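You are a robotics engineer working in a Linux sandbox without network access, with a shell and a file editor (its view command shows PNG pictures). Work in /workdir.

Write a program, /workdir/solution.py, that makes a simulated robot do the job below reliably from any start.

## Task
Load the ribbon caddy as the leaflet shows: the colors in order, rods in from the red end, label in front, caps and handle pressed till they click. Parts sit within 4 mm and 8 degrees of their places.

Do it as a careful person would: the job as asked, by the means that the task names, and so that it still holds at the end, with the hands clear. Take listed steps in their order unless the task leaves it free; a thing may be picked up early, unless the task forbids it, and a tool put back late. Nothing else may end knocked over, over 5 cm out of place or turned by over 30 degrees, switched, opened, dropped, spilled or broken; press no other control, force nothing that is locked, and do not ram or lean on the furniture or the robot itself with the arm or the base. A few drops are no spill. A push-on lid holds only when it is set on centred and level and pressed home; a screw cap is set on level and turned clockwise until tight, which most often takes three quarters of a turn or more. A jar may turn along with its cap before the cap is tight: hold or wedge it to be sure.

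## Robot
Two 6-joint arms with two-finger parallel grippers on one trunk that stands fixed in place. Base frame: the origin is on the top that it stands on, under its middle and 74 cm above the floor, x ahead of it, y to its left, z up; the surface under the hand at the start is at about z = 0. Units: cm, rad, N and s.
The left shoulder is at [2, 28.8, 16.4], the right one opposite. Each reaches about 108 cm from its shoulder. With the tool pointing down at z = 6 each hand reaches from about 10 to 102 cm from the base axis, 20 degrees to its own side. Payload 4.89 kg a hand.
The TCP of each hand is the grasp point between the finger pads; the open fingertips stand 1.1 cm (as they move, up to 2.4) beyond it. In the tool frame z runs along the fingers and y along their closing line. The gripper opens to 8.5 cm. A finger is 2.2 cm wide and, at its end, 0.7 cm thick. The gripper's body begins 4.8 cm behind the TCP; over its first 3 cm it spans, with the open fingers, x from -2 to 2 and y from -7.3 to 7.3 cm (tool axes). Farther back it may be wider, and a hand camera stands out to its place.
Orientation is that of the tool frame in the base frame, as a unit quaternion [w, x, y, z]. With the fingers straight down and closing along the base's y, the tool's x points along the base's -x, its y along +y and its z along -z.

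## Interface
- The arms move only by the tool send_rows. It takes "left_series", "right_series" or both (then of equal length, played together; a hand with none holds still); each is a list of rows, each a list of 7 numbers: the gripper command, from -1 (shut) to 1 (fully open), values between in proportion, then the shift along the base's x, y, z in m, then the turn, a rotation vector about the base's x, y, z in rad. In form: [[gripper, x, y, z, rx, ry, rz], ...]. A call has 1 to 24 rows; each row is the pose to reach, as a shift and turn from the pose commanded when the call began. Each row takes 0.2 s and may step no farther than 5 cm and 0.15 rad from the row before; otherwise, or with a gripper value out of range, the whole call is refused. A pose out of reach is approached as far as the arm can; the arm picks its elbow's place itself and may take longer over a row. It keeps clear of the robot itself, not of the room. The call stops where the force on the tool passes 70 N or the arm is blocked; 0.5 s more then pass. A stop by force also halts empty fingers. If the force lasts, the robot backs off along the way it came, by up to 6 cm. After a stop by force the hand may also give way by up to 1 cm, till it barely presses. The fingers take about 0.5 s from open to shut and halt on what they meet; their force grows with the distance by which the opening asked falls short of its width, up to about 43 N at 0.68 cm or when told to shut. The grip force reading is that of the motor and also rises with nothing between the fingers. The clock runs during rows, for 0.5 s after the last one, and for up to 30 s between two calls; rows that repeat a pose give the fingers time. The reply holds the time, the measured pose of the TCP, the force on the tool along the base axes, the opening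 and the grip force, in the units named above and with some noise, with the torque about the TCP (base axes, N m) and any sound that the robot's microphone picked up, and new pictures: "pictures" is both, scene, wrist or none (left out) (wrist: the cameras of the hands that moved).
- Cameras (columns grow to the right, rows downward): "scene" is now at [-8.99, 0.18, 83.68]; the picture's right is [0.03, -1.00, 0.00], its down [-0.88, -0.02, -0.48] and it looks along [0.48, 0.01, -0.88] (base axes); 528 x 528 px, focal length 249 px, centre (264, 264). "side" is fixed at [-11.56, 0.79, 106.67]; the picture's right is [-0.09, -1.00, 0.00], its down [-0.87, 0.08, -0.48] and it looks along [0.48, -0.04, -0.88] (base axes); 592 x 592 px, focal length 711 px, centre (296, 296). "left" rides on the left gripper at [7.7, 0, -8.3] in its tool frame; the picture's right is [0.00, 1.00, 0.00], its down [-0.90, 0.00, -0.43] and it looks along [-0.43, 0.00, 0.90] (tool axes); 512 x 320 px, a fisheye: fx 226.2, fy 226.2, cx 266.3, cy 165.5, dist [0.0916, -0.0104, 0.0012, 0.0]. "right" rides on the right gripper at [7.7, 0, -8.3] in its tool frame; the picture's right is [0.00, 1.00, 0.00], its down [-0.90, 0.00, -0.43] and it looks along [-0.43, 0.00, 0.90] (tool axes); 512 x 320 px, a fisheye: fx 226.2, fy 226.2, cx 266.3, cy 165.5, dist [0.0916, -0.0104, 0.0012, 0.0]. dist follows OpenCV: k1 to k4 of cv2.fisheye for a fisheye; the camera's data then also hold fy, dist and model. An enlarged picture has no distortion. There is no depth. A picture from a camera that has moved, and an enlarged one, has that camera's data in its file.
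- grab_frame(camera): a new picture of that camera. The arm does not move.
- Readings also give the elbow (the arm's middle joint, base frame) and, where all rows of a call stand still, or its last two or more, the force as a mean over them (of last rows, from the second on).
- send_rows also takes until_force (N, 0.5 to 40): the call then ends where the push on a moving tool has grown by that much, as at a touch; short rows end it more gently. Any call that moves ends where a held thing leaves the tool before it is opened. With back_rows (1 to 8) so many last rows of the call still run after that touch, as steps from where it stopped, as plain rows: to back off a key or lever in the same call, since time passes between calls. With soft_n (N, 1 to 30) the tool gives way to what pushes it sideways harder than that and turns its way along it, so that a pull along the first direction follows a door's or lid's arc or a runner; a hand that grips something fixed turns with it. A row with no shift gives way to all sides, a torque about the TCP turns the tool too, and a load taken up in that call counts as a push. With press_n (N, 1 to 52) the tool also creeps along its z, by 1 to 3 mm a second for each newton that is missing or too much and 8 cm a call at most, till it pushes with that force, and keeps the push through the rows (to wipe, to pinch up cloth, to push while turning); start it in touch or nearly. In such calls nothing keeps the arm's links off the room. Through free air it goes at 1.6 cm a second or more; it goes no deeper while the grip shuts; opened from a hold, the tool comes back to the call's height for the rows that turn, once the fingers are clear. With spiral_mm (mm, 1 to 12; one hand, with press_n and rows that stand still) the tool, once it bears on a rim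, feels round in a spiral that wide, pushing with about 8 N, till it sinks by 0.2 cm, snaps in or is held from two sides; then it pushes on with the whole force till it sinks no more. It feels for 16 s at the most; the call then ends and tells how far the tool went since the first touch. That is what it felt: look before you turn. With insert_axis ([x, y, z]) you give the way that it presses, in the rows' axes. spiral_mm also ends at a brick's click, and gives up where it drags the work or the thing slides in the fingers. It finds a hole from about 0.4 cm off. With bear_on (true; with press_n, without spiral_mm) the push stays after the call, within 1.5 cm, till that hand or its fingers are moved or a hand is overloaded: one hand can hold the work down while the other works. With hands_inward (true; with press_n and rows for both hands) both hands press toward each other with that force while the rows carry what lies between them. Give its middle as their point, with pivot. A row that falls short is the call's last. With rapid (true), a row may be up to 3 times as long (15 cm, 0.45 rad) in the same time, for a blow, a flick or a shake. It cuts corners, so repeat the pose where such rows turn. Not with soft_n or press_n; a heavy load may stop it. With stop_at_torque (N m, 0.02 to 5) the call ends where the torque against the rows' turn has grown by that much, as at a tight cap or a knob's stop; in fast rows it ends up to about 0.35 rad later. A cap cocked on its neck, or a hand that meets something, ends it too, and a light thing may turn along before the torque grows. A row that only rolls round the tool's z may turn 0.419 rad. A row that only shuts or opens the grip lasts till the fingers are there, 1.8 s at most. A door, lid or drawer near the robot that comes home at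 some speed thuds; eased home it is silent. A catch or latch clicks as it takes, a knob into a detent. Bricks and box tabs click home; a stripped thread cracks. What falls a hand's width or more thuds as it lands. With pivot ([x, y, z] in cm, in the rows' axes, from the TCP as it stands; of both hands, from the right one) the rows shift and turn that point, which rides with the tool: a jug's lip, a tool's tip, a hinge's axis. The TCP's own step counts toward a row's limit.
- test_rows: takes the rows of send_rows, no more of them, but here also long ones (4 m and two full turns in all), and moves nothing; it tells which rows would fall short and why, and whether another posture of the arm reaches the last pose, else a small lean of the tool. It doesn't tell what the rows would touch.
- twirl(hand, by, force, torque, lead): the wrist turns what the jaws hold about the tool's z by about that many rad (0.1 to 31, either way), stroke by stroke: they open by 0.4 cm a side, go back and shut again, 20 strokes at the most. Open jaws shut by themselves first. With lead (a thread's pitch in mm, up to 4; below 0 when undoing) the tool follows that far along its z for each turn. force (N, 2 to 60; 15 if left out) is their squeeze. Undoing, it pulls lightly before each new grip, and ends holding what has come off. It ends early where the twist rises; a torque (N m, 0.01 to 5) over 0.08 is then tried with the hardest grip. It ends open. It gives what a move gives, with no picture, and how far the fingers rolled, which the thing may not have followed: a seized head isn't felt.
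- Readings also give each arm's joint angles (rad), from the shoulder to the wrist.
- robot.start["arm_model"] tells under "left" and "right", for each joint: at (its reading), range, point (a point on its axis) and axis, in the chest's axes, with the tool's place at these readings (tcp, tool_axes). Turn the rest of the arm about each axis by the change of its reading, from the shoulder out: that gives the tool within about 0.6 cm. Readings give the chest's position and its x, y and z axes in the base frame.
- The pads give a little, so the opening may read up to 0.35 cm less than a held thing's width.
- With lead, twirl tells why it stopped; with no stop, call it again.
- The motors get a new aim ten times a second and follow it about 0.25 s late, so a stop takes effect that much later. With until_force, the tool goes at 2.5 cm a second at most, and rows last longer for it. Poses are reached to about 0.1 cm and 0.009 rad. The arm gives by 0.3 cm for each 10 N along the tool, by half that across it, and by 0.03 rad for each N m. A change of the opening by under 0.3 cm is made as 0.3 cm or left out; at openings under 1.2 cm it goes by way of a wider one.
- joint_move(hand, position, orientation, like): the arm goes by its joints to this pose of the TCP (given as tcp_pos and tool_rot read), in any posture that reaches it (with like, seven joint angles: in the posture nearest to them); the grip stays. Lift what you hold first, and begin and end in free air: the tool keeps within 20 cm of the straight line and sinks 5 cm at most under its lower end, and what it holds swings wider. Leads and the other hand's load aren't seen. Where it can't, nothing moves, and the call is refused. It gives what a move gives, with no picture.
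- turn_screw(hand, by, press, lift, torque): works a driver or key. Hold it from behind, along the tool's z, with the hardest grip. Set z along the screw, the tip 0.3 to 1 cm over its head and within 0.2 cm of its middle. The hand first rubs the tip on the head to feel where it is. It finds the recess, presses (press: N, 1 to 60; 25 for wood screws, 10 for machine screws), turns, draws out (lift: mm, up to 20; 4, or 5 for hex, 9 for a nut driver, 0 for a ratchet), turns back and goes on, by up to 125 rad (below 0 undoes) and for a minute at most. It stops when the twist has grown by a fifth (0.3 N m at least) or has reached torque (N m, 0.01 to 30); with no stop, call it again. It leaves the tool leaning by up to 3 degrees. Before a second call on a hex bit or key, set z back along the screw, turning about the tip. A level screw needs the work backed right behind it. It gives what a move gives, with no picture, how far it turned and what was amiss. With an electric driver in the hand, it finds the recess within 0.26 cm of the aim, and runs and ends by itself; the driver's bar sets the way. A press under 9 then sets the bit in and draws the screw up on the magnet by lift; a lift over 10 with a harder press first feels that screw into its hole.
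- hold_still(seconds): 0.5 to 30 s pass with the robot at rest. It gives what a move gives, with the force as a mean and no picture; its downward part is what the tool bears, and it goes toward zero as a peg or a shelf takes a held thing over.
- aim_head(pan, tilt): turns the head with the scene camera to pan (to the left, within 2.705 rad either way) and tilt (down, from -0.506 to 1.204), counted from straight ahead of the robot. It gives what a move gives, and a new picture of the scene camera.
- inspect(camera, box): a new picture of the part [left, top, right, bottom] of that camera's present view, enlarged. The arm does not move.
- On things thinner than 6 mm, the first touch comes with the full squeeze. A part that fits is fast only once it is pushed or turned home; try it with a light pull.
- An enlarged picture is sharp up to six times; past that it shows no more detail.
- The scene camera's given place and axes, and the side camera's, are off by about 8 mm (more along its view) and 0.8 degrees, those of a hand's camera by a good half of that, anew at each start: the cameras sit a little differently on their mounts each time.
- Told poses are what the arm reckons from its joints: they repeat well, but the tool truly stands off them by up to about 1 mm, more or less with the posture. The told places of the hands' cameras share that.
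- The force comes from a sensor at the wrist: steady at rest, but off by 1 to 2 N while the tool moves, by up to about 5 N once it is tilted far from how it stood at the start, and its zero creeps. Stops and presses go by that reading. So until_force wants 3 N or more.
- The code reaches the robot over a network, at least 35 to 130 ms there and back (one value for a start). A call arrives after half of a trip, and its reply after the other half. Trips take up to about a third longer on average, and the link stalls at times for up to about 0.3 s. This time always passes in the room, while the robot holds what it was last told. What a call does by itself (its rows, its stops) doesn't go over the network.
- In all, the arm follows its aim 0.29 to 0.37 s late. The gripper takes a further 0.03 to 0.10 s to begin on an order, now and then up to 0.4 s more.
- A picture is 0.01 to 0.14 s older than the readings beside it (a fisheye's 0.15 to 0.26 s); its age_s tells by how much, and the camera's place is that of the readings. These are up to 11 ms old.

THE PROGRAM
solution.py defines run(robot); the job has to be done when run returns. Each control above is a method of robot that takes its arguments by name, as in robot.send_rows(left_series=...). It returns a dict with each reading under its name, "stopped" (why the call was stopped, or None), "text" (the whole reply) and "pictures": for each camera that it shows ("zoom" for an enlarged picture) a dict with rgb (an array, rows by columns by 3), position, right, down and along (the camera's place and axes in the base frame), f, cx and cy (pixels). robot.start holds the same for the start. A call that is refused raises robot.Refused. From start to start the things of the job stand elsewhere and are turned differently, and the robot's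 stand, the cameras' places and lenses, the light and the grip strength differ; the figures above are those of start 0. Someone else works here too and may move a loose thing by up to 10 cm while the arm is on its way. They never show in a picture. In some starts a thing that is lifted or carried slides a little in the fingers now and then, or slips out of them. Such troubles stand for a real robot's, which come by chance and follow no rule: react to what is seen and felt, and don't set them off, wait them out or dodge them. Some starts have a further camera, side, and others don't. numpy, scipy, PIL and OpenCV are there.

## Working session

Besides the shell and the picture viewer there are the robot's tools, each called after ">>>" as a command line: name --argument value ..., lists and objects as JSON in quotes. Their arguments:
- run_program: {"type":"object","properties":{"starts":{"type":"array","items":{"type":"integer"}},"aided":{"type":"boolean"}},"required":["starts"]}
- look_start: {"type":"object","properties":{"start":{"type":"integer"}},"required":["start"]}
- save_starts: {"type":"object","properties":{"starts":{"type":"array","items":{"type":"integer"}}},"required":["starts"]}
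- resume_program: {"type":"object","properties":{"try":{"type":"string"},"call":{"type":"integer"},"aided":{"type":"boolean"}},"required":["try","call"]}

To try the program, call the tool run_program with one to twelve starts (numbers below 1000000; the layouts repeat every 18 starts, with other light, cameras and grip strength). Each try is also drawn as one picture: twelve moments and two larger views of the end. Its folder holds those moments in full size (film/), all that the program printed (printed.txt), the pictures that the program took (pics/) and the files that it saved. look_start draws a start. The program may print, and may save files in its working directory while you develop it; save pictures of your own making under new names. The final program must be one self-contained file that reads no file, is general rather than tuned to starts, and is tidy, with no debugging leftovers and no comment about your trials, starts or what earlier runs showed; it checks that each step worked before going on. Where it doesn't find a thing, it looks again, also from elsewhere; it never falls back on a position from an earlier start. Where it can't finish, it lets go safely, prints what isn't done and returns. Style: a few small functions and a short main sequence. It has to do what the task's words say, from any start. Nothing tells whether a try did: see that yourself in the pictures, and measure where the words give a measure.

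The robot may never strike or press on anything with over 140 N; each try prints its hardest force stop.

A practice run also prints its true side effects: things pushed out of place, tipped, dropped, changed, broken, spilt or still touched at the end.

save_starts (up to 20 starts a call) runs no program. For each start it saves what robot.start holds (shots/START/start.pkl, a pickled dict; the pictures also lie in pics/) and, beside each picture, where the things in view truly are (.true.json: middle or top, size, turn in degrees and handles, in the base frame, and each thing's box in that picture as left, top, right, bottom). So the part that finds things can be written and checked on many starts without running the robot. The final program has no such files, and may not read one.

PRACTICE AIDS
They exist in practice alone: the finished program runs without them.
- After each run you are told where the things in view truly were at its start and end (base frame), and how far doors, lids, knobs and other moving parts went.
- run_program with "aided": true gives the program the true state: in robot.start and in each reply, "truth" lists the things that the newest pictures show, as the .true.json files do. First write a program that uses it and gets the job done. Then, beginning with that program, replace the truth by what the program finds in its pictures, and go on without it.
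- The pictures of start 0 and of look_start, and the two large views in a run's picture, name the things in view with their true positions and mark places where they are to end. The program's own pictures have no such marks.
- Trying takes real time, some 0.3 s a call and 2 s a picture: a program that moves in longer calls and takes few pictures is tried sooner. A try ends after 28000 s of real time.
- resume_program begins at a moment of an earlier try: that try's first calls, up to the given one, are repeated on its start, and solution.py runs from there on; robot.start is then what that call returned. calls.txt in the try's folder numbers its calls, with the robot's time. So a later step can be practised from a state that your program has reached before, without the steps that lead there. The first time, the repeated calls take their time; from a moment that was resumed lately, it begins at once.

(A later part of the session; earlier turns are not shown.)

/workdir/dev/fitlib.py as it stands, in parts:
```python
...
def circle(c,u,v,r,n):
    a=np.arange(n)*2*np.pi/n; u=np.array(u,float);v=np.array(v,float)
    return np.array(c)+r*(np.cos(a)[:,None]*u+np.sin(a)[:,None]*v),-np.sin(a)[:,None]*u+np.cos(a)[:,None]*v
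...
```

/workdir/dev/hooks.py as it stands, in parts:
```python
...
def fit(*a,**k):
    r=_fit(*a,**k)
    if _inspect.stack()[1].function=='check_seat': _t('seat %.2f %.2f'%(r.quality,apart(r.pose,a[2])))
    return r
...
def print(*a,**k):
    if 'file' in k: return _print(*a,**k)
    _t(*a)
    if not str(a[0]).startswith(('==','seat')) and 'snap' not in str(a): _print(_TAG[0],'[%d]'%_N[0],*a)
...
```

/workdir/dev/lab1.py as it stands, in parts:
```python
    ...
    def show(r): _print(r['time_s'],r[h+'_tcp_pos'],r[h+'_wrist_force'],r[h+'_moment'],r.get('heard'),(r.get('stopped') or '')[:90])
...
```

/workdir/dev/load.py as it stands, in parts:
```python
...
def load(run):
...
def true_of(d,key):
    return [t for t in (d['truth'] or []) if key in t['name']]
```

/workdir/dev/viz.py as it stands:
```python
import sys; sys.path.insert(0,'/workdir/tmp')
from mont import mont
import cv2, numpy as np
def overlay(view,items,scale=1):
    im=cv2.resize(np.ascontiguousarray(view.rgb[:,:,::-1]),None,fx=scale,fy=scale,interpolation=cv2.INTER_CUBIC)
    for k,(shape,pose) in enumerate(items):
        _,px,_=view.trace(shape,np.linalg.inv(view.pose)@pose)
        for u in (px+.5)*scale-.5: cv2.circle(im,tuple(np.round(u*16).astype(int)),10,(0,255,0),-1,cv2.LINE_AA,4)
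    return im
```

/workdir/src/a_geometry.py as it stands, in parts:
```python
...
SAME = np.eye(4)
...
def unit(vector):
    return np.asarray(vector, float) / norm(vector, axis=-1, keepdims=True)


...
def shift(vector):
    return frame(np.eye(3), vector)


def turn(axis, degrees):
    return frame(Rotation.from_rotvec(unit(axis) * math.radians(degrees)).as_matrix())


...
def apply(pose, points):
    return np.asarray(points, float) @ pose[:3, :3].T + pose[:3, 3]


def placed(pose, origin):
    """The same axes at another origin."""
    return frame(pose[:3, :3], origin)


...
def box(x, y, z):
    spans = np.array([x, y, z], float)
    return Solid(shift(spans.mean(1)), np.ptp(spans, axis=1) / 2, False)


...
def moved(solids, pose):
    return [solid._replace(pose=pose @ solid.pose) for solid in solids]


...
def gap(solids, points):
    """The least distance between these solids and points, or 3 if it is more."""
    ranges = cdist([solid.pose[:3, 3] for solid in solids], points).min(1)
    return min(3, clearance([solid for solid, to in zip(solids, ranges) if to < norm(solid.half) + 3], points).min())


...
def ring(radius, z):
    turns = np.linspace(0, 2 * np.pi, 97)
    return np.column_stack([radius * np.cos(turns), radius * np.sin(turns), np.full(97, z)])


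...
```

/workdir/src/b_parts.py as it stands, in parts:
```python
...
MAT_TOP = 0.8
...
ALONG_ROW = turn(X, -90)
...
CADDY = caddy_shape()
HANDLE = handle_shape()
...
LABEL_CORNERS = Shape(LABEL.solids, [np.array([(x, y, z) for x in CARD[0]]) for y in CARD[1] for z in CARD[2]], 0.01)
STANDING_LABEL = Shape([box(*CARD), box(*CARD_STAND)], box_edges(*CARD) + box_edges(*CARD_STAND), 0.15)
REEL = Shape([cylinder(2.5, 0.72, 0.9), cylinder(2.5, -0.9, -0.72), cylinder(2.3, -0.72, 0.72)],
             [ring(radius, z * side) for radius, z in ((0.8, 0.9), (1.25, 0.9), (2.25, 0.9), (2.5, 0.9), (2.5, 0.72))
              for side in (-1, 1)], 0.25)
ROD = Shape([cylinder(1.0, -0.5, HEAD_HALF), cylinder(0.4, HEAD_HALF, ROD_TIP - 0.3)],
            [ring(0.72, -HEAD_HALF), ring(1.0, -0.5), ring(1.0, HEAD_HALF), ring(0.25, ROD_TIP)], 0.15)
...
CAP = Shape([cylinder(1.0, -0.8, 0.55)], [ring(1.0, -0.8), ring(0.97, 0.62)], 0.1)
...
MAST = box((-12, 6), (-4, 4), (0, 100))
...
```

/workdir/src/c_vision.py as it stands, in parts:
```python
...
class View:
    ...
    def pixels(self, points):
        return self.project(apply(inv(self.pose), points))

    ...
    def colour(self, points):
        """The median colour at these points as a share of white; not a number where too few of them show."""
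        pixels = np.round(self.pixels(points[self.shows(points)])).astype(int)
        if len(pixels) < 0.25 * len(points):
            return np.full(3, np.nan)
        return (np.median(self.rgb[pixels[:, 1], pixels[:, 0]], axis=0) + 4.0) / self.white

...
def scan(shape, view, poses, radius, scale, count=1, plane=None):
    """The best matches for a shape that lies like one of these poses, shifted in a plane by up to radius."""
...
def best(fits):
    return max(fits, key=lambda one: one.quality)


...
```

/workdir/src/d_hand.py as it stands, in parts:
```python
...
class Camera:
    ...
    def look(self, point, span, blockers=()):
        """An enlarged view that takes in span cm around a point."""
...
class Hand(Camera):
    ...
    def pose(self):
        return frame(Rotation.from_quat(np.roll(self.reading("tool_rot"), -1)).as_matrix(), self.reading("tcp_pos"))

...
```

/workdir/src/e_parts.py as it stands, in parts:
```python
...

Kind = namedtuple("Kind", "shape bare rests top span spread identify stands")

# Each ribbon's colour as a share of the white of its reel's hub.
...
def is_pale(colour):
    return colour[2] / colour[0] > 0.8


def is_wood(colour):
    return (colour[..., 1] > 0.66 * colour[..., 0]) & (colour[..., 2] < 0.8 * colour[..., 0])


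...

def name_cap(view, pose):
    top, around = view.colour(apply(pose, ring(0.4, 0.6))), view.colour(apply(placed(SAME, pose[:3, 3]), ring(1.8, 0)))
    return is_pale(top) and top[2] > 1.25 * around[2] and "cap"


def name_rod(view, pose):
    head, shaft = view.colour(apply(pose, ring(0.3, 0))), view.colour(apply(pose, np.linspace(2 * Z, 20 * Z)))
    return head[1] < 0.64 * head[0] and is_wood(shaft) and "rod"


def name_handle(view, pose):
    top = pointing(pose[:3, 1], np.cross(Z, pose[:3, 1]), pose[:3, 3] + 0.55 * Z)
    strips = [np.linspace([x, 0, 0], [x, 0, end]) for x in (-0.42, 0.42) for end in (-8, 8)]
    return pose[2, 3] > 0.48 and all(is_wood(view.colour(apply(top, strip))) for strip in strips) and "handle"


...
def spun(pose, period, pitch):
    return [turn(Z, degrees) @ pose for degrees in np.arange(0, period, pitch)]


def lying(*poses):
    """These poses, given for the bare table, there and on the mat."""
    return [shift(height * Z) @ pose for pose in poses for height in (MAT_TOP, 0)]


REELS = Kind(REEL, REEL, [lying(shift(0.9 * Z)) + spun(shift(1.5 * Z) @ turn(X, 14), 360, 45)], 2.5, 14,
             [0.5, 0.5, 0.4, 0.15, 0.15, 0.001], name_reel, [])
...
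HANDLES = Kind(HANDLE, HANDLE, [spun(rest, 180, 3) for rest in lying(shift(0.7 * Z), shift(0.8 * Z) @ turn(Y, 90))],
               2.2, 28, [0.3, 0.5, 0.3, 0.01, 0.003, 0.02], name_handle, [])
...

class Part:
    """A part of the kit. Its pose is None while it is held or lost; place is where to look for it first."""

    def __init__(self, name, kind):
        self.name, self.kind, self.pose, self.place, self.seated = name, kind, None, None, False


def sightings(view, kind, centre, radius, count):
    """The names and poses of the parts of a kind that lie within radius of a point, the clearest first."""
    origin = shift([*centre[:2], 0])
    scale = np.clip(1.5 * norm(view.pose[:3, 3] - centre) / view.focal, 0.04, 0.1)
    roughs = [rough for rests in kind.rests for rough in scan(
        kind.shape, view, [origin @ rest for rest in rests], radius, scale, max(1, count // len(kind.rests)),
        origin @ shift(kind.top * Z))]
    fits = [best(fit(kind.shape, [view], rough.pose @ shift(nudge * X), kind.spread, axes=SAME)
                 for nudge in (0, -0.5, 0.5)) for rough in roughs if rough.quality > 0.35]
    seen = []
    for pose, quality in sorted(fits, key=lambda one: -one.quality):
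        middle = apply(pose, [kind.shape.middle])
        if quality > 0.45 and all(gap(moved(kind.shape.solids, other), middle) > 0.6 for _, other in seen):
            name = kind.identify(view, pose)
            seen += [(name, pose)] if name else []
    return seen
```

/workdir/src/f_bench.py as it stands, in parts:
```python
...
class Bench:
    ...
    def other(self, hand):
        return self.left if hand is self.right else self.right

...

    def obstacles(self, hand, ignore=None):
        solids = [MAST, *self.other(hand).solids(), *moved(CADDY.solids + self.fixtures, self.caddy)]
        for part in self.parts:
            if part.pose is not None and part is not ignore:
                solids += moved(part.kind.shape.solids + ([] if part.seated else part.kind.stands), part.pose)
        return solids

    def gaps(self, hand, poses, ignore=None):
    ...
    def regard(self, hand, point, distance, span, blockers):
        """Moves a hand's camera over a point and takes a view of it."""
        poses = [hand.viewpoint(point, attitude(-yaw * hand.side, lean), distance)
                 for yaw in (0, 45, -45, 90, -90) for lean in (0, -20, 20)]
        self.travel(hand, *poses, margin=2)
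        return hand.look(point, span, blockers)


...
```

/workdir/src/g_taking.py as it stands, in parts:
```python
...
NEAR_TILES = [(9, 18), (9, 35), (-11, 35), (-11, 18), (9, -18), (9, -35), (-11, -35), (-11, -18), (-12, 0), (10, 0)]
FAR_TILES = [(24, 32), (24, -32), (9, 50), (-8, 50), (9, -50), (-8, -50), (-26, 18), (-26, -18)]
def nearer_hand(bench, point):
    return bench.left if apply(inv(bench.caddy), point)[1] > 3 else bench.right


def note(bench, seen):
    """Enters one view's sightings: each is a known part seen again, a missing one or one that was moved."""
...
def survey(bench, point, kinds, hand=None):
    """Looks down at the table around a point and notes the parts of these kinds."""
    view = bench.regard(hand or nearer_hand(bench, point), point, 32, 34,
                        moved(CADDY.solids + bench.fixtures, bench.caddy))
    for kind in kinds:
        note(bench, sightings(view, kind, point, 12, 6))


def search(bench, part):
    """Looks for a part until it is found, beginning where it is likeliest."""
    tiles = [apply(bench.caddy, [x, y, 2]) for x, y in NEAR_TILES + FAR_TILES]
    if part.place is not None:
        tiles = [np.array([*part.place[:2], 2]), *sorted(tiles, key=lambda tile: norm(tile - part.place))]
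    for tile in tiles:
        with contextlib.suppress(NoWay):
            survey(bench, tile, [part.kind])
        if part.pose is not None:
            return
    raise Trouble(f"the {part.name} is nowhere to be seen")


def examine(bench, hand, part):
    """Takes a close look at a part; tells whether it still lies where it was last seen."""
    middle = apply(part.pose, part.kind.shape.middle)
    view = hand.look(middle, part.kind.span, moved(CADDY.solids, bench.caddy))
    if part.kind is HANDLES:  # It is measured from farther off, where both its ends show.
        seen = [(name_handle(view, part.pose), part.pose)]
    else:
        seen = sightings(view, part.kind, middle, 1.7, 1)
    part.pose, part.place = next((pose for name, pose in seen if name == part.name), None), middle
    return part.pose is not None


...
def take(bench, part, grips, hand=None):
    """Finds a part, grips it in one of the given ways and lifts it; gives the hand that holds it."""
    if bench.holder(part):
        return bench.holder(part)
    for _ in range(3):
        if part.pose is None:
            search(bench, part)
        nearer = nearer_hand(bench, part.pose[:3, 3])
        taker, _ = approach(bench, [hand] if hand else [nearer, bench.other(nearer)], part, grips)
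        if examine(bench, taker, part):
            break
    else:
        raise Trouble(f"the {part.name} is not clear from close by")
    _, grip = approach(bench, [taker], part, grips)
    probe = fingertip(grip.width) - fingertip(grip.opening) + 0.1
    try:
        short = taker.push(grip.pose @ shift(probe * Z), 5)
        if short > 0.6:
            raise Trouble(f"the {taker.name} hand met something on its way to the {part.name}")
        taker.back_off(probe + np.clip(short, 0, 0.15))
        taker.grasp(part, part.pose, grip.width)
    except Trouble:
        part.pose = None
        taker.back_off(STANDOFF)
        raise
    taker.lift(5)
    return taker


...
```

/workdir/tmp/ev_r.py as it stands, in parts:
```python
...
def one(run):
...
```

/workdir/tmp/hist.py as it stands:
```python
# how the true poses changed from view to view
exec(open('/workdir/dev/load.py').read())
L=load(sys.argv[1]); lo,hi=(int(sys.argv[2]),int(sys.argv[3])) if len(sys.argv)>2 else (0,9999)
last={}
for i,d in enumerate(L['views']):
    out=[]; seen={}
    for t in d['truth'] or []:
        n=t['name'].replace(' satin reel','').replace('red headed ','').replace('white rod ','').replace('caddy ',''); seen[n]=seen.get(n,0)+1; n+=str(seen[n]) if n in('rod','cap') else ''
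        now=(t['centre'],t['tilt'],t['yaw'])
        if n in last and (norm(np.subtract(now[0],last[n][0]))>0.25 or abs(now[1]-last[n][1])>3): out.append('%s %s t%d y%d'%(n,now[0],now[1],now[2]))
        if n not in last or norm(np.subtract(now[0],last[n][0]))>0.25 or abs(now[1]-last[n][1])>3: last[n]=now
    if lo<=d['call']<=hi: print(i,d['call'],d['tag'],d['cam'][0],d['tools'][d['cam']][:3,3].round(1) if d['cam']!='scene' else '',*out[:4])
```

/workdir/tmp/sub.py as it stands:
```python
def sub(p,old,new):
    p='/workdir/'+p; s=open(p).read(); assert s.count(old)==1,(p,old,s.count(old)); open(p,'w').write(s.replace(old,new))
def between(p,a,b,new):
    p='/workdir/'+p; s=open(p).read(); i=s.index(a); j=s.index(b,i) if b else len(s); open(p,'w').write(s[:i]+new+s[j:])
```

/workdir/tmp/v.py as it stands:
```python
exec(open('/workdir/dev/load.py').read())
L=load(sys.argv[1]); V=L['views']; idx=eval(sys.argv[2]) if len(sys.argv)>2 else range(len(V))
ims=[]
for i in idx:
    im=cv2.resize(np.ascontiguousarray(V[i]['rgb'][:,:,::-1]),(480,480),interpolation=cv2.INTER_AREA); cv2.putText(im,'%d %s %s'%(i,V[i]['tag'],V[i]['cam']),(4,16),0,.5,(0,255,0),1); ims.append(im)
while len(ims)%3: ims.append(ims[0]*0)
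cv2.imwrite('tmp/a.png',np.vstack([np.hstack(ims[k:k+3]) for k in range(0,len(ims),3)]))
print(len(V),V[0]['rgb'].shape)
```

```bash
cd /workdir; python3 tmp/v.py 038_start54 "[111,112,154]"; cat > tmp/d1.py <<'E'
exec(open('/workdir/dev/load.py').read())
L=load('038_start54'); V=L['views']
for i in (111,112,132,133,153,154):
    d=V[i]; v=d['view']; kind=HANDLES; centre=d['point']
    origin = shift([*centre[:2], 0]); scale = np.clip(1.5 * norm(v.pose[:3, 3] - centre) / v.focal, 0.04, 0.1)
    print(i,centre)
    for rests in kind.rests:
        for rough in scan(kind.shape, v, [origin @ rest for rest in rests], 12, scale, 1, origin @ shift(kind.top * Z)):
            f=best(fit(kind.shape,[v],rough.pose@shift(n*X),kind.spread,axes=SAME) for n in (0,-.5,.5))
            print('  ',rough.pose[:3,3],'%.2f'%rough.quality,f.pose[:3,3],f.pose[:3,1],'%.2f'%f.quality,name_handle(v,f.pose))
E
python3 tmp/d1.py
```

```text
164 (528, 528, 3)
111 [39.305 -9.369  2.   ]
   [38.505 -2.669  1.5  ] 0.57 [38.125 -2.677  1.129] [-0.123  0.992  0.009] 0.62 False
   [40.505  0.031  0.7  ] 0.57 [40.505  0.031  0.7  ] [-0.999  0.052  0.   ] 0.00 False
   [ 44.105 -10.869   1.6  ] 0.54 [ 44.379 -10.802   1.401] [0.002 1.    0.002] 0.46 False
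   [ 44.305 -10.969   0.8  ] 0.57 [ 44.452 -10.834   1.226] [0.002 1.    0.004] 0.50 False
112 [39.476 -2.748  2.077]
   [38.476 -2.648  1.5  ] 0.58 [38.014 -2.724  1.501] [-0.12   0.993 -0.001] 0.54 False
   [37.676 -2.548  0.7  ] 0.55 [37.525 -2.737  1.361] [0.005 1.    0.002] 0.42 False
   [ 44.076 -10.848   1.6  ] 0.54 [ 44.527 -10.891   0.865] [0.002 1.    0.002] 0.43 False
   [ 44.276 -11.048   0.8  ] 0.57 [ 44.465 -10.751   1.116] [0.002 1.    0.001] 0.49 False
132 [39.305 -9.369  2.   ]
   [38.505 -2.769  1.5  ] 0.55 [38.061 -2.739  1.334] [-0.12   0.993 -0.002] 0.65 False
   [40.505  0.031  0.7  ] 0.56 [40.505  0.031  0.7  ] [-0.999  0.052  0.   ] 0.00 False
   [ 44.105 -10.969   1.6  ] 0.54 [ 44.503 -11.062   1.171] [0.002 1.    0.001] 0.57 False
   [ 44.305 -11.169   0.8  ] 0.57 [ 44.593 -11.124   0.921] [0.002 1.    0.001] 0.60 False
133 [39.472 -2.725  2.077]
   [37.572 -2.725  1.5  ] 0.57 [37.5   -2.823  1.606] [0.01  1.    0.001] 0.47 False
   [37.772 -2.525  0.7  ] 0.55 [37.328 -2.693  1.306] [-0.02   1.    -0.007] 0.45 False
   [ 44.072 -11.025   1.6  ] 0.53 [ 44.493 -10.966   1.141] [0.003 1.    0.003] 0.44 False
   [ 44.272 -11.025   0.8  ] 0.57 [ 44.508 -10.752   1.14 ] [0.003 1.    0.001] 0.53 False
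153 [39.305 -9.369  2.   ]
   [38.505 -2.769  1.5  ] 0.53 [38.103 -2.726  1.277] [-0.12   0.993 -0.001] 0.62 False
   [37.805 -2.469  0.7  ] 0.55 [37.762 -2.413  0.792] [0.006 1.    0.005] 0.45 False
   [ 44.105 -11.269   1.6  ] 0.52 [ 44.549 -11.276   1.064] [0.001 1.    0.001] 0.57 False
   [ 44.305 -11.069   0.8  ] 0.58 [ 44.741 -11.143   0.517] [0.001 1.    0.   ] 0.60 False
154 [39.462 -2.699  2.077]
   [38.562 -2.599  1.5  ] 0.56 [38.402 -2.707  1.373] [-0.088  0.996  0.008] 0.52 handle
   [37.762 -2.499  0.7  ] 0.52 [37.577 -2.667  1.216] [0.005 1.    0.002] 0.54 False
   [ 44.062 -10.899   1.6  ] 0.53 [ 44.248 -10.498   1.89 ] [0.002 1.    0.001] 0.55 False
   [ 44.362 -10.999   0.8  ] 0.55 [ 44.649 -10.639   0.744] [0.002 1.    0.   ] 0.56 False
```

View /workdir/tmp/a.png

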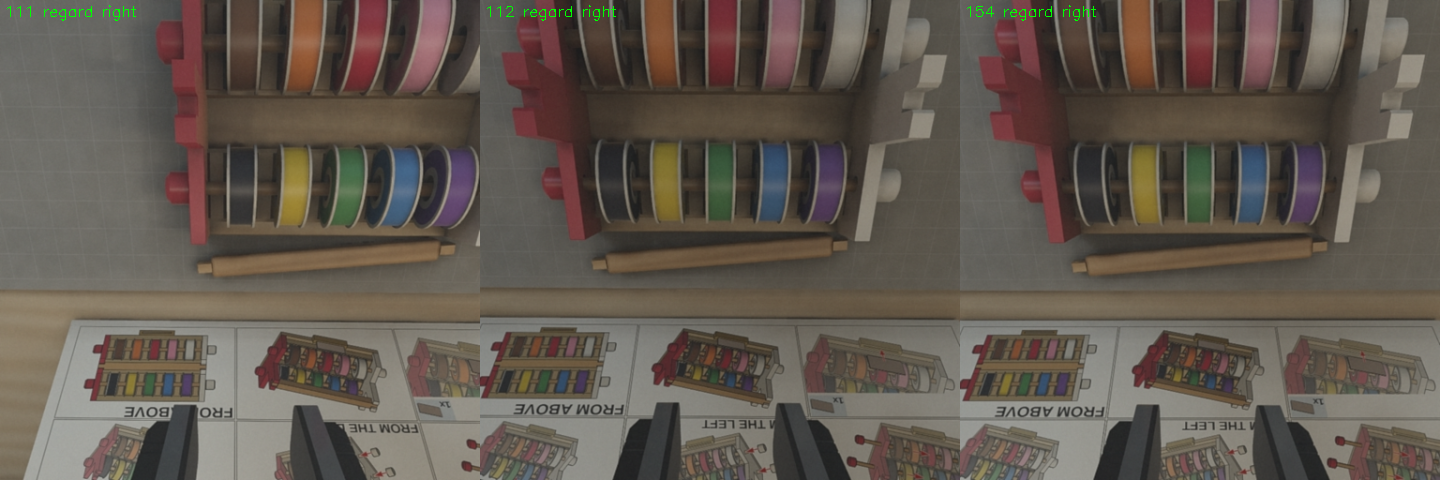

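```bash
cd /workdir; for r in runs/03[4-8]*; do f=$r/trace.txt; [ -f $f ] && awk -v r=$r '/== /{s=$3" "$4} /stopped stopped.*left the tool/{o=o" | "s" "$1} END{if(o) print r,o}' $f; done; ls runs | wc -l; ls runs | grep -c '^03[4-8]'; ls dev tmp | tr '\n' ' '
```

```text
runs/034_start14  | blue reel [167]
runs/038_start40  | pink reel [375]
runs/038_start48  | orange reel [297]
runs/038_start50  | cap0 call [443]
runs/038_start54  | pink reel [339] | handle call [585]
82
28
dev: base0.py cap1.py dry.py fake.py fitcaddy.py fitlib.py full.py gather.py hooks.py kin.py lab1.py load.py ortho.py peek.py reels.py rod1.py top1.py top2.py viz.py  tmp: a.png b.png ba.py cal0.pkl d1.py d1.txt d2.txt ev_all.py ev_h.py ev_lab.pkl ev_lab.py ev_load.pkl ev_load.py ev_r.py ev_reels.py ev_seat.py f.pkl g.py hist.py m.png m2.png mk_reels.py mon.txt mont.py o1.txt o2.txt reels.pkl rows.pkl selfcol.pkl selfcol.py side0.png side1.png sub.py t.py t1.py t2.py t3.py t4.py t5.py t6.py t_cap.py t_cap2.py t_col.py t_dbg.py t_ho.py t_label.py t_label2.py t_load.py t_near.py t_near2.py t_sight.py t_white.py tr.py v.py var1.py var2.py 
```

```bash
cd /workdir; cat tmp/ev_r.py tmp/ev_all.py; python3 tmp/hist.py 038_start50 426 470 | cut -c1-150; python3 - <<'E'
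exec(open('/workdir/dev/load.py').read())
L=load('038_start50'); V=L['views']
ims=[]
for i,d in enumerate(V):
    if 426<=d['call']<=470:
        for t in true_of(d,'cap'):
            if t['tilt']>100:
                p=d['view'].pixels(np.array([t['centre']]))[0]; s=int(2.2*d['view'].focal/norm(d['view'].pose[:3,3]-t['centre']))
                if (p>s).all() and (p<528-s).all():
                    im=cv2.resize(np.ascontiguousarray(d['rgb'][int(p[1])-s:int(p[1])+s,int(p[0])-s:int(p[0])+s,::-1]),(240,240),interpolation=cv2.INTER_CUBIC); cv2.putText(im,str(i)+d['tag'],(4,16),0,.5,(0,255,0),1); ims.append(im)
cv2.imwrite('tmp/a.png',np.hstack(ims[:5]))
E
```

```text
exec(open('/workdir/dev/load.py').read())
import multiprocessing as mp,time
def one(run):
    L=load(run); out=[]
    for i,d in enumerate(L['views']):
        T=[t for t in d['truth'] if 'headed' in t['name'] and t['centre'][2]<3]
        if not T: continue
        v=d['view']; t=min(T,key=lambda t:norm(t['centre']-d['point']))
        if d['tag']=='regard' and abs(d['point'][2]-2)<.3 and np.abs(np.subtract(t['centre'],d['point'])[:2]).max()<6: S=sightings(v,RODS,d['point'],12,6)
        elif d['tag']=='examine' and 'rod' in d['step']: S=sightings(v,RODS,d['point'],1.7,1)
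        else: continue
        out.append('v%d %s '%(i,d['tag'][:3])+' | '.join('%s q%.2f'%(min((apply(P,ROD.middle)-t['centre'] for t in T),key=norm).round(2),fit(ROD,[v],P,[.001]*6,(2,)).quality) for n,P in S))
    return run[4:]+' '+' ; '.join(out)
if __name__=='__main__':
    for r in mp.Pool(2).map(one,sys.argv[1:]): print(r)
# sightings of one kind on all logged survey / examine views against the truth
exec(open('/workdir/dev/load.py').read())
import multiprocessing as mp
KIND={'reel':REELS,'cap':CAPS,'label':LABELS,'rod':RODS,'handle':HANDLES}; key=sys.argv[1]; tag=sys.argv[2]; kind=KIND[key]
def mine(t): 
    n=t['name']; return {'reel':'reel' in n,'cap':n.endswith('cap'),'label':'label' in n,'rod':'headed' in n,'handle':'handle' in n}[key]
def one(run):
    L=load(run); out=[]; errs=[]
    for i,d in enumerate(L['views']):
        if d['tag']!=tag: continue
        if tag=='examine' and key not in d['step']: continue
        if tag=='regard' and (abs(d['point'][2]-2)>.3): continue
        T=[t for t in d['truth'] if mine(t)]; r,n=(12,6) if tag=='regard' else (1.7,1)
        S=sightings(d['view'],kind,d['point'],r,n); got=set()
        for name,P in S:
            m=apply(P,kind.shape.middle*(key=='rod')); j=min(range(len(T)),key=lambda j:norm(m-T[j]['centre'])) if T else None
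            e=m-T[j]['centre'] if T else 99*X
            if norm(e[:2])>1.5 or name.split()[0] not in T[j]['name']: out.append('%s v%d FALSE %s %s'%(run,i,name,m.round(1)))
            else:
                got.add(j); errs.append(e)
                if norm(e)>(.4 if tag=='examine' else 1): out.append('%s v%d off %s %s at %s'%(run,i,name,e.round(2),T[j]['centre']))
        for j,t in enumerate(T):
            if j not in got and t['centre'][2]<2.85 and np.abs(np.subtract(t['centre'],d['point'])[:2]).max()<r-(3 if tag=='regard' else .2): out.append('%s v%d miss %s %s %s'%(run,i,t['name'],t['centre'],(t['centre']-d['point']).round(1)[:2]))
    return out,errs
if __name__=='__main__':
    R=mp.Pool(2).map(one,sys.argv[3:]); E=np.array(sum((r[1] for r in R),[]))
    for l in sum((r[0] for r in R),[])[:30]: print(l)
    print(len(E),E.mean(0),E.std(0),np.abs(E).max(0))
85 426 check_seat r [ 30.9 -11.5  10.7] rod2 [30.8, 2.0, 4.5] t90 y-180
86 429 regard l [35.9  2.4 23.2]
87 432 examine l [26.4 22.9  7.2]
88 453 regard r [35.9  2.5 23. ] cap1 [35.5, 15.4, 1.6] t180 y113
89 458 regard l [36.   2.4 23.2]
90 461 regard l [38.5 16.  25. ]
91 464 regard l [44.1 20.5 25.1]
92 467 regard l [24.1 20.4 25. ]
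93 470 regard r [45.1  2.4 24.8]
```

View /workdir/tmp/a.png

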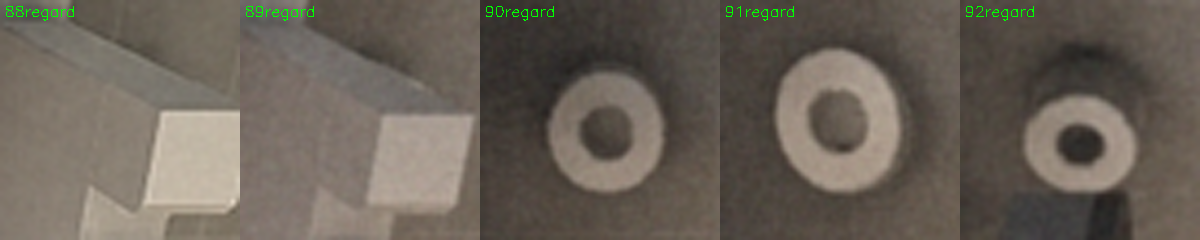

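```bash
cd /workdir; cp -r src tmp/src_038; cat > tmp/e1.py <<'E'
exec(open('/workdir/tmp/sub.py').read())
p='src/e_parts.py'
sub(p,'''Kind = namedtuple("Kind", "shape bare rests top span spread identify stands")
''','''# Rests are the families of poses in which a kind is sought, in a plane at the height top. From each of a family's
# best matches, its variants are fitted as freely as spread allows. Bare is the shape of a part in the hand.
Kind = namedtuple("Kind", "shape bare identify rests top span spread matches variants stands long",
                  defaults=(6, (SAME, shift(-0.5 * X), shift(0.5 * X)), (), False))
''')
between(p,'def name_cap','def name_rod','''def name_cap(view, pose):
    level, facing = placed(SAME, pose[:3, 3]), unit(apply(inv(pose), view.pose[:3, 3]))[2]
    top, ground = view.colour(apply(level, ring(0.6, 0.7))), view.colour(apply(level, ring(2, -0.5)))
    core, rim = (view.colour(apply(pose, ring(radius, math.copysign(0.75, facing)))) for radius in (0.2, 0.7))
    right_way = abs(facing) < 0.3 or (core[2] < 0.83 * rim[2]) == (facing < 0)
    right_height = is_wood(ground) == (pose[2, 3] < MAT_TOP + 0.5)
    return is_pale(top) and top[2] > 1.25 * ground[2] and right_way and right_height and "cap"


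''')
between(p,'REELS = Kind','class Part','''REELS = Kind(REEL, REEL, name_reel, [lying(shift(0.9 * Z)) + spun(shift(1.5 * Z) @ turn(X, 14), 360, 45)],
             top=2.5, span=14, spread=[0.5, 0.5, 0.4, 0.15, 0.15, 0.001])
CAPS = Kind(CAP, CAP, name_cap,
            [[rest] for rest in lying(shift(0.8 * Z))] + [spun(rest, 180, 15) for rest in lying(shift(Z) @ ALONG_ROW)],
            top=2.2, span=10, spread=[0.5, 0.5, 0.05, 0.01, 0.01, 0.1], matches=4, variants=(SAME, turn(X, 180)))
RODS = Kind(ROD, ROD, name_rod,
            [spun(rest @ ALONG_ROW @ shift(-10 * Z), 360, 3)
             for rest in (shift(2.4 * Z), *lying(shift(0.72 * Z) @ turn(X, -1.6)))],
            top=2.4, span=30, spread=[0.5, 0.5, 0.4, 0.015, 0.015, 0.03], matches=3,
            stands=(box((-0.9, 0.9), (-0.3, 1.6), (4, 17)),), long=True)
HANDLES = Kind(HANDLE, HANDLE, name_handle,
               [spun(rest, 180, 3) for rest in lying(shift(0.7 * Z), shift(0.8 * Z) @ turn(Y, 90))],
               top=2.2, span=28, spread=[0.3, 0.5, 0.3, 0.01, 0.003, 0.02], matches=2, long=True)
LABELS = Kind(STANDING_LABEL, LABEL_CORNERS, name_label, [spun(shift(2.8 * Z), 180, 6)],
              top=3.5, span=14, spread=[0.5, 0.5, 0.1, 0.01, 0.02, 0.05])


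''')
between(p,'def sightings',None,'''def sightings(view, kind, centre, radius, matches):
    """The names and poses of the parts of a kind that lie within radius of a point, the clearest first."""
    origin = shift([*centre[:2], 0])
    scale = np.clip(1.5 * norm(view.pose[:3, 3] - centre) / view.focal, 0.04, 0.1)
    roughs = [rough for rests in kind.rests for rough in scan(
        kind.shape, view, [origin @ rest for rest in rests], radius, scale, matches, origin @ shift(kind.top * Z))]
    fits = [fit(kind.shape, [view], rough.pose @ variant, kind.spread, axes=SAME)
            for rough in roughs if rough.quality > 0.35 for variant in kind.variants]
    seen = []
    for pose, quality in sorted(fits, key=lambda one: -one.quality):
        middle = apply(pose, [kind.shape.middle])
        if quality > 0.45 and all(gap(moved(kind.shape.solids, other), middle) > 0.6 for _, other in seen):
            name = kind.identify(view, pose)
            seen += [(name, pose)] if name else []
    return seen


''')
p='src/f_bench.py'
sub(p,'''([] if part.seated else part.kind.stands)''','''([] if part.seated else [*part.kind.stands])''')
sub(p,'''    def obstacles(self, hand, ignore=None):
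        solids = [MAST, *self.other(hand).solids(), *moved(CADDY.solids + self.fixtures, self.caddy)]
        for part in self.parts:
            if part.pose is not None and part is not ignore:
                solids += moved(part.kind.shape.solids + ([] if part.seated else [*part.kind.stands]), part.pose)
        return solids
''','''    def scenery(self):
        """The solids of the caddy, of what sits in it and of the things behind it."""
        seated = [solid for part in self.parts if part.seated for solid in moved(part.kind.shape.solids, part.pose)]
        return moved(CADDY.solids + self.fixtures, self.caddy) + seated

    def obstacles(self, hand, ignore=None):
        solids = [MAST, *self.other(hand).solids(), *self.scenery()]
        for part in self.parts:
            if part.pose is not None and not part.seated and part is not ignore:
                solids += moved([*part.kind.shape.solids, *part.kind.stands], part.pose)
        return solids
''')
p='src/g_taking.py'
sub(p,'''    view = bench.regard(hand or nearer_hand(bench, point), point, 32, 34,
                        moved(CADDY.solids + bench.fixtures, bench.caddy))
    for kind in kinds:
        note(bench, sightings(view, kind, point, 12, 6))
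''','''    view = bench.regard(hand or nearer_hand(bench, point), point, 32, 34, bench.scenery())
    for kind in kinds:
        note(bench, sightings(view, kind, point, 12, kind.matches))
''')
sub(p,'''    view = hand.look(middle, part.kind.span, moved(CADDY.solids, bench.caddy))
    if part.kind is HANDLES:  # It is measured from farther off, where both its ends show.
        seen = [(name_handle(view, part.pose), part.pose)]
''','''    view = hand.look(middle, part.kind.span, bench.scenery())
    if part.kind.long:  # It is measured from farther off, where both its ends show.
        seen = [(part.kind.identify(view, part.pose), part.pose)]
''')
sub(p,'''        if part.pose is None:
            search(bench, part)
        nearer''','''        if part.pose is None or part.kind.long:
            search(bench, part)
        nearer''')
sub(p,'''    tiles = [apply(bench.caddy, [x, y, 2]) for x, y in NEAR_TILES + FAR_TILES]
    if part.place''','''    part.pose, tiles = None, [apply(bench.caddy, [x, y, 2]) for x, y in NEAR_TILES + FAR_TILES]
    if part.place''')
E
python3 tmp/e1.py; sed -i 's/r,n=(12,6) if/r,n=(12,kind.matches) if/' tmp/ev_all.py; sed -i "s/sightings(v,RODS,d\['point'\],12,6)/sightings(v,RODS,d['point'],12,3)/" tmp/ev_r.py; R=$(ls runs | grep '^038'); time python3 tmp/ev_all.py cap examine $R 034_start19; time python3 tmp/ev_all.py cap regard 038_start50 038_start49 038_start54 034_start19
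```

```text
33 [ 0.028  0.009 -0.03 ] [0.054 0.053 0.006] [0.159 0.139 0.039]
038_start50 v43 FALSE cap [42.1 -3.8  1.8]
038_start50 v108 FALSE cap [ 32.3 -57.6   1.6]
038_start50 v111 FALSE cap [ 30.1 -59.7   1.6]
038_start54 v137 off cap [ 0.42 -0.41 -2.9 ] at [33.4, 8.1, 4.5]
32 [ 0.052  0.012 -0.097] [0.074 0.087 0.503] [0.418 0.409 2.899]
real	0m11.429s
user	0m17.438s
sys	0m4.205s

real	1m29.425s
user	2m38.490s
sys	0m2.684s
```

```bash
cd /workdir; cat > tmp/d2.py <<'E'
exec(open('/workdir/dev/load.py').read())
L=load('038_start50'); V=L['views']; ims=[]
for i in (43,108,111):
    d=V[i]; v=d['view']
    for n,P in sightings(v,CAPS,d['point'],12,4):
        print(i,P[:3,3],P[:3,2],fit(CAP,[v],P,[.001]*6,(2,)).quality)
        p=v.pixels(P[None,:3,3])[0].astype(int); im=np.ascontiguousarray(d['rgb'][:,:,::-1]).copy(); cv2.circle(im,tuple(p.tolist()),25,(0,255,0),1); ims.append(cv2.resize(im,(420,420),interpolation=cv2.INTER_AREA))
cv2.imwrite('tmp/a.png',np.hstack(ims))
Q=[]
for i,d in enumerate(V):
    if d['tag']=='regard' and abs(d['point'][2]-2)<.3 and any(np.abs(np.subtract(t['centre'],d['point'])[:2]).max()<10 for t in true_of(d,'rod cap')):
        print(i,[(P[:3,3].round(1).tolist(),round(P[2,2]),round(fit(CAP,[d['view']],P,[.001]*6,(2,)).quality,2)) for n,P in sightings(d['view'],CAPS,d['point'],12,4)])
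E
python3 tmp/d2.py | sed 's/np.float64//g'
```

```text
43 [42.127 -3.786  1.803] [ 0.018 -1.    -0.001] 0.5007209715760582
108 [ 32.293 -57.622   1.601] [ 0.001 -0.004  1.   ] 0.4539668331921275
111 [ 30.128 -59.653   1.608] [-0.001 -0.001  1.   ] 0.4888900406201687
10 [([23.0, 17.3, 1.6], 1, (0.73)), ([23.0, 21.9, 1.6], 1, (0.71))]
90 [([35.5, 15.4, 1.6], -1, (0.67))]
91 [([35.5, 15.5, 1.6], -1, (0.68))]
92 [([23.0, 21.9, 1.6], 1, (0.75)), ([35.5, 15.4, 1.6], -1, (0.58))]
121 [([23.0, 21.9, 1.6], 1, (0.73)), ([35.5, 15.4, 1.6], -1, (0.55))]
123 [([35.5, 15.4, 1.6], -1, (0.65))]
124 [([35.5, 15.4, 1.6], -1, (0.7))]
125 [([23.0, 21.9, 1.6], 1, (0.73)), ([35.5, 15.4, 1.6], -1, (0.52))]
127 [([35.5, 15.4, 1.6], -1, (0.63))]
128 [([35.5, 15.4, 1.6], -1, (0.69))]
129 [([23.0, 21.9, 1.6], 1, (0.71)), ([35.5, 15.4, 1.6], -1, (0.48))]
133 [([35.5, 15.4, 1.6], -1, (0.65))]
134 [([35.5, 15.4, 1.6], -1, (0.7))]
135 [([23.0, 21.9, 1.6], 1, (0.76)), ([35.5, 15.4, 1.6], -1, (0.49))]
```

View /workdir/tmp/a.png

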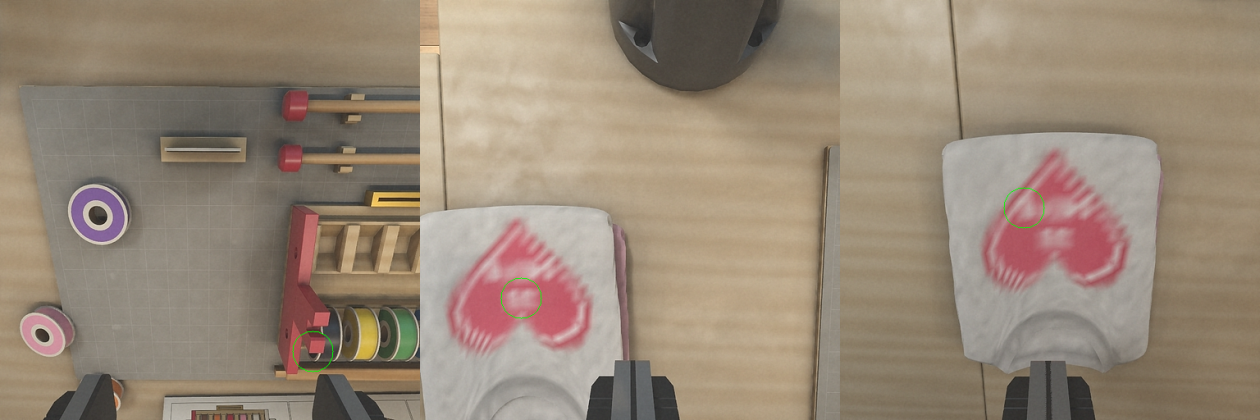

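```bash
cd /workdir; cat > tmp/e2.py <<'E'
exec(open('/workdir/tmp/sub.py').read())
sub('src/e_parts.py','''    right_height = is_wood(ground) == (pose[2, 3] < MAT_TOP + 0.5)
''','''    right_height = is_wood(ground) if pose[2, 3] < MAT_TOP + 0.5 else is_pale(ground)
''')
E
python3 tmp/e2.py; R=$(ls runs | grep '^038'); python3 tmp/ev_all.py cap examine $R 034_start19 034_start12 034_start14;  sed -i "s/elif d\['tag'\]=='examine' and 'rod' in d\['step'\]: S=.*/elif 0: pass/" tmp/ev_r.py; time python3 tmp/ev_r.py $R | cut -c1-330; cat tmp/ev_h.py
```

```text
35 [ 0.025  0.013 -0.03 ] [0.055 0.054 0.006] [0.159 0.139 0.039]
start38 v20 reg [ 0.23 -0.74 -2.03] q0.76 | [ 0.52 -0.76 -2.03] q0.76
start39 v20 reg [ 0.29 -0.35 -1.23] q0.86 | [ 0.12 -0.05 -0.15] q0.83 | [ 0.37 -0.29 -0.99] q0.75 | [0.05 0.01 0.1 ] q0.73
start40 v20 reg [-0.09 -0.07  0.08] q0.76 | [-0.29 -0.37 -1.05] q0.73 | [-0.18 -0.46 -1.31] q0.68
start41 v20 reg [ 0.27 -0.47 -1.46] q0.84 | [ 0.51 -0.53 -1.65] q0.82 | [ 0.14 -0.11 -0.24] q0.75
start42 v20 reg [ 0.29 -0.45 -1.52] q0.85 | [ 0.56 -0.54 -1.77] q0.81 | [0.06 0.   0.07] q0.81 | [ 0.08 -0.01  0.04] q0.75
start47 v20 reg [ 0.62 -0.62 -2.07] q0.73 | [ 0.18 -0.21 -0.69] q0.73 | [ 0.33 -0.54 -1.83] q0.68 | [ 0.09 -0.02 -0.04] q0.66 ; v87 reg [ 0.78 -0.55 -2.5 ] q0.71 | [ 0.42 -0.18 -1.18] q0.67
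start48 v20 reg [ 0.57 -0.52 -1.76] q0.82 | [ 0.32 -0.46 -1.63] q0.81
start49 v20 reg [ 0.22 -0.5  -1.31] q0.83 | [ 0.5  -0.66 -1.68] q0.83 | [ 0.01 -0.09  0.09] q0.79
start50 v20 reg [ 0.23 -0.37 -1.18] q0.83 | [ 0.52 -0.54 -1.59] q0.80 | [ 0.05 -0.    0.11] q0.78
start51 v20 reg [ 0.48 -0.56 -1.63] q0.86 | [ 0.23 -0.43 -1.29] q0.85 | [ 0.04 -0.08 -0.01] q0.81 | [ 0.1  -0.13 -0.16] q0.81 ; v60 reg [ 0.15 -0.34 -0.9 ] q0.83 | [ 0.52 -0.66 -1.88] q0.82 | [ 0.05 -0.12 -0.02] q0.74
start53 v20 reg [ 0.33 -0.34 -1.38] q0.74 | [-0.04  0.08  0.03] q0.73 | [-0.05  0.07  0.03] q0.68 | [ 0.16 -0.34 -1.45] q0.68
start54 v20 reg [-0.33 -0.78 -2.14] q0.76 | [-0.52 -0.64 -1.79] q0.76
exec(open('/workdir/dev/load.py').read())
import multiprocessing as mp,time
def one(run):
    L=load(run); out=[]
    for i,d in enumerate(L['views']):
        T=[t for t in d['truth'] if 'handle' in t['name']]
        if not T or T[0]['centre'][2]>3: continue
        t=T[0]; v=d['view']
        if d['tag']=='regard' and abs(d['point'][2]-2)<.3 and np.abs(np.subtract(t['centre'],d['point'])[:2]).max()<(6 if i%3 else 30):
            S=sightings(v,HANDLES,d['point'],12,6)
            out.append('%s v%d %s '%(run[4:],i,(t['centre']-d['point'])[:2].round(0))+' | '.join('%s %.1f q%.2f'%((P[:3,3]-t['centre']).round(2),P[2,2],fit(HANDLE,[v],P,[.001]*6,(2,)).quality) for n,P in S))
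        elif d['tag']=='examine' and 'handle' in d['step']:
            out.append('   examine %s'%name_handle(v,shift(t['centre'])@turn(Z,t['yaw']+90)))
    return out
if __name__=='__main__':
    for r in mp.Pool(2).map(one,sys.argv[1:]): print('\n'.join(r))
real	0m46.290s
user	1m26.953s
sys	0m3.324s
```

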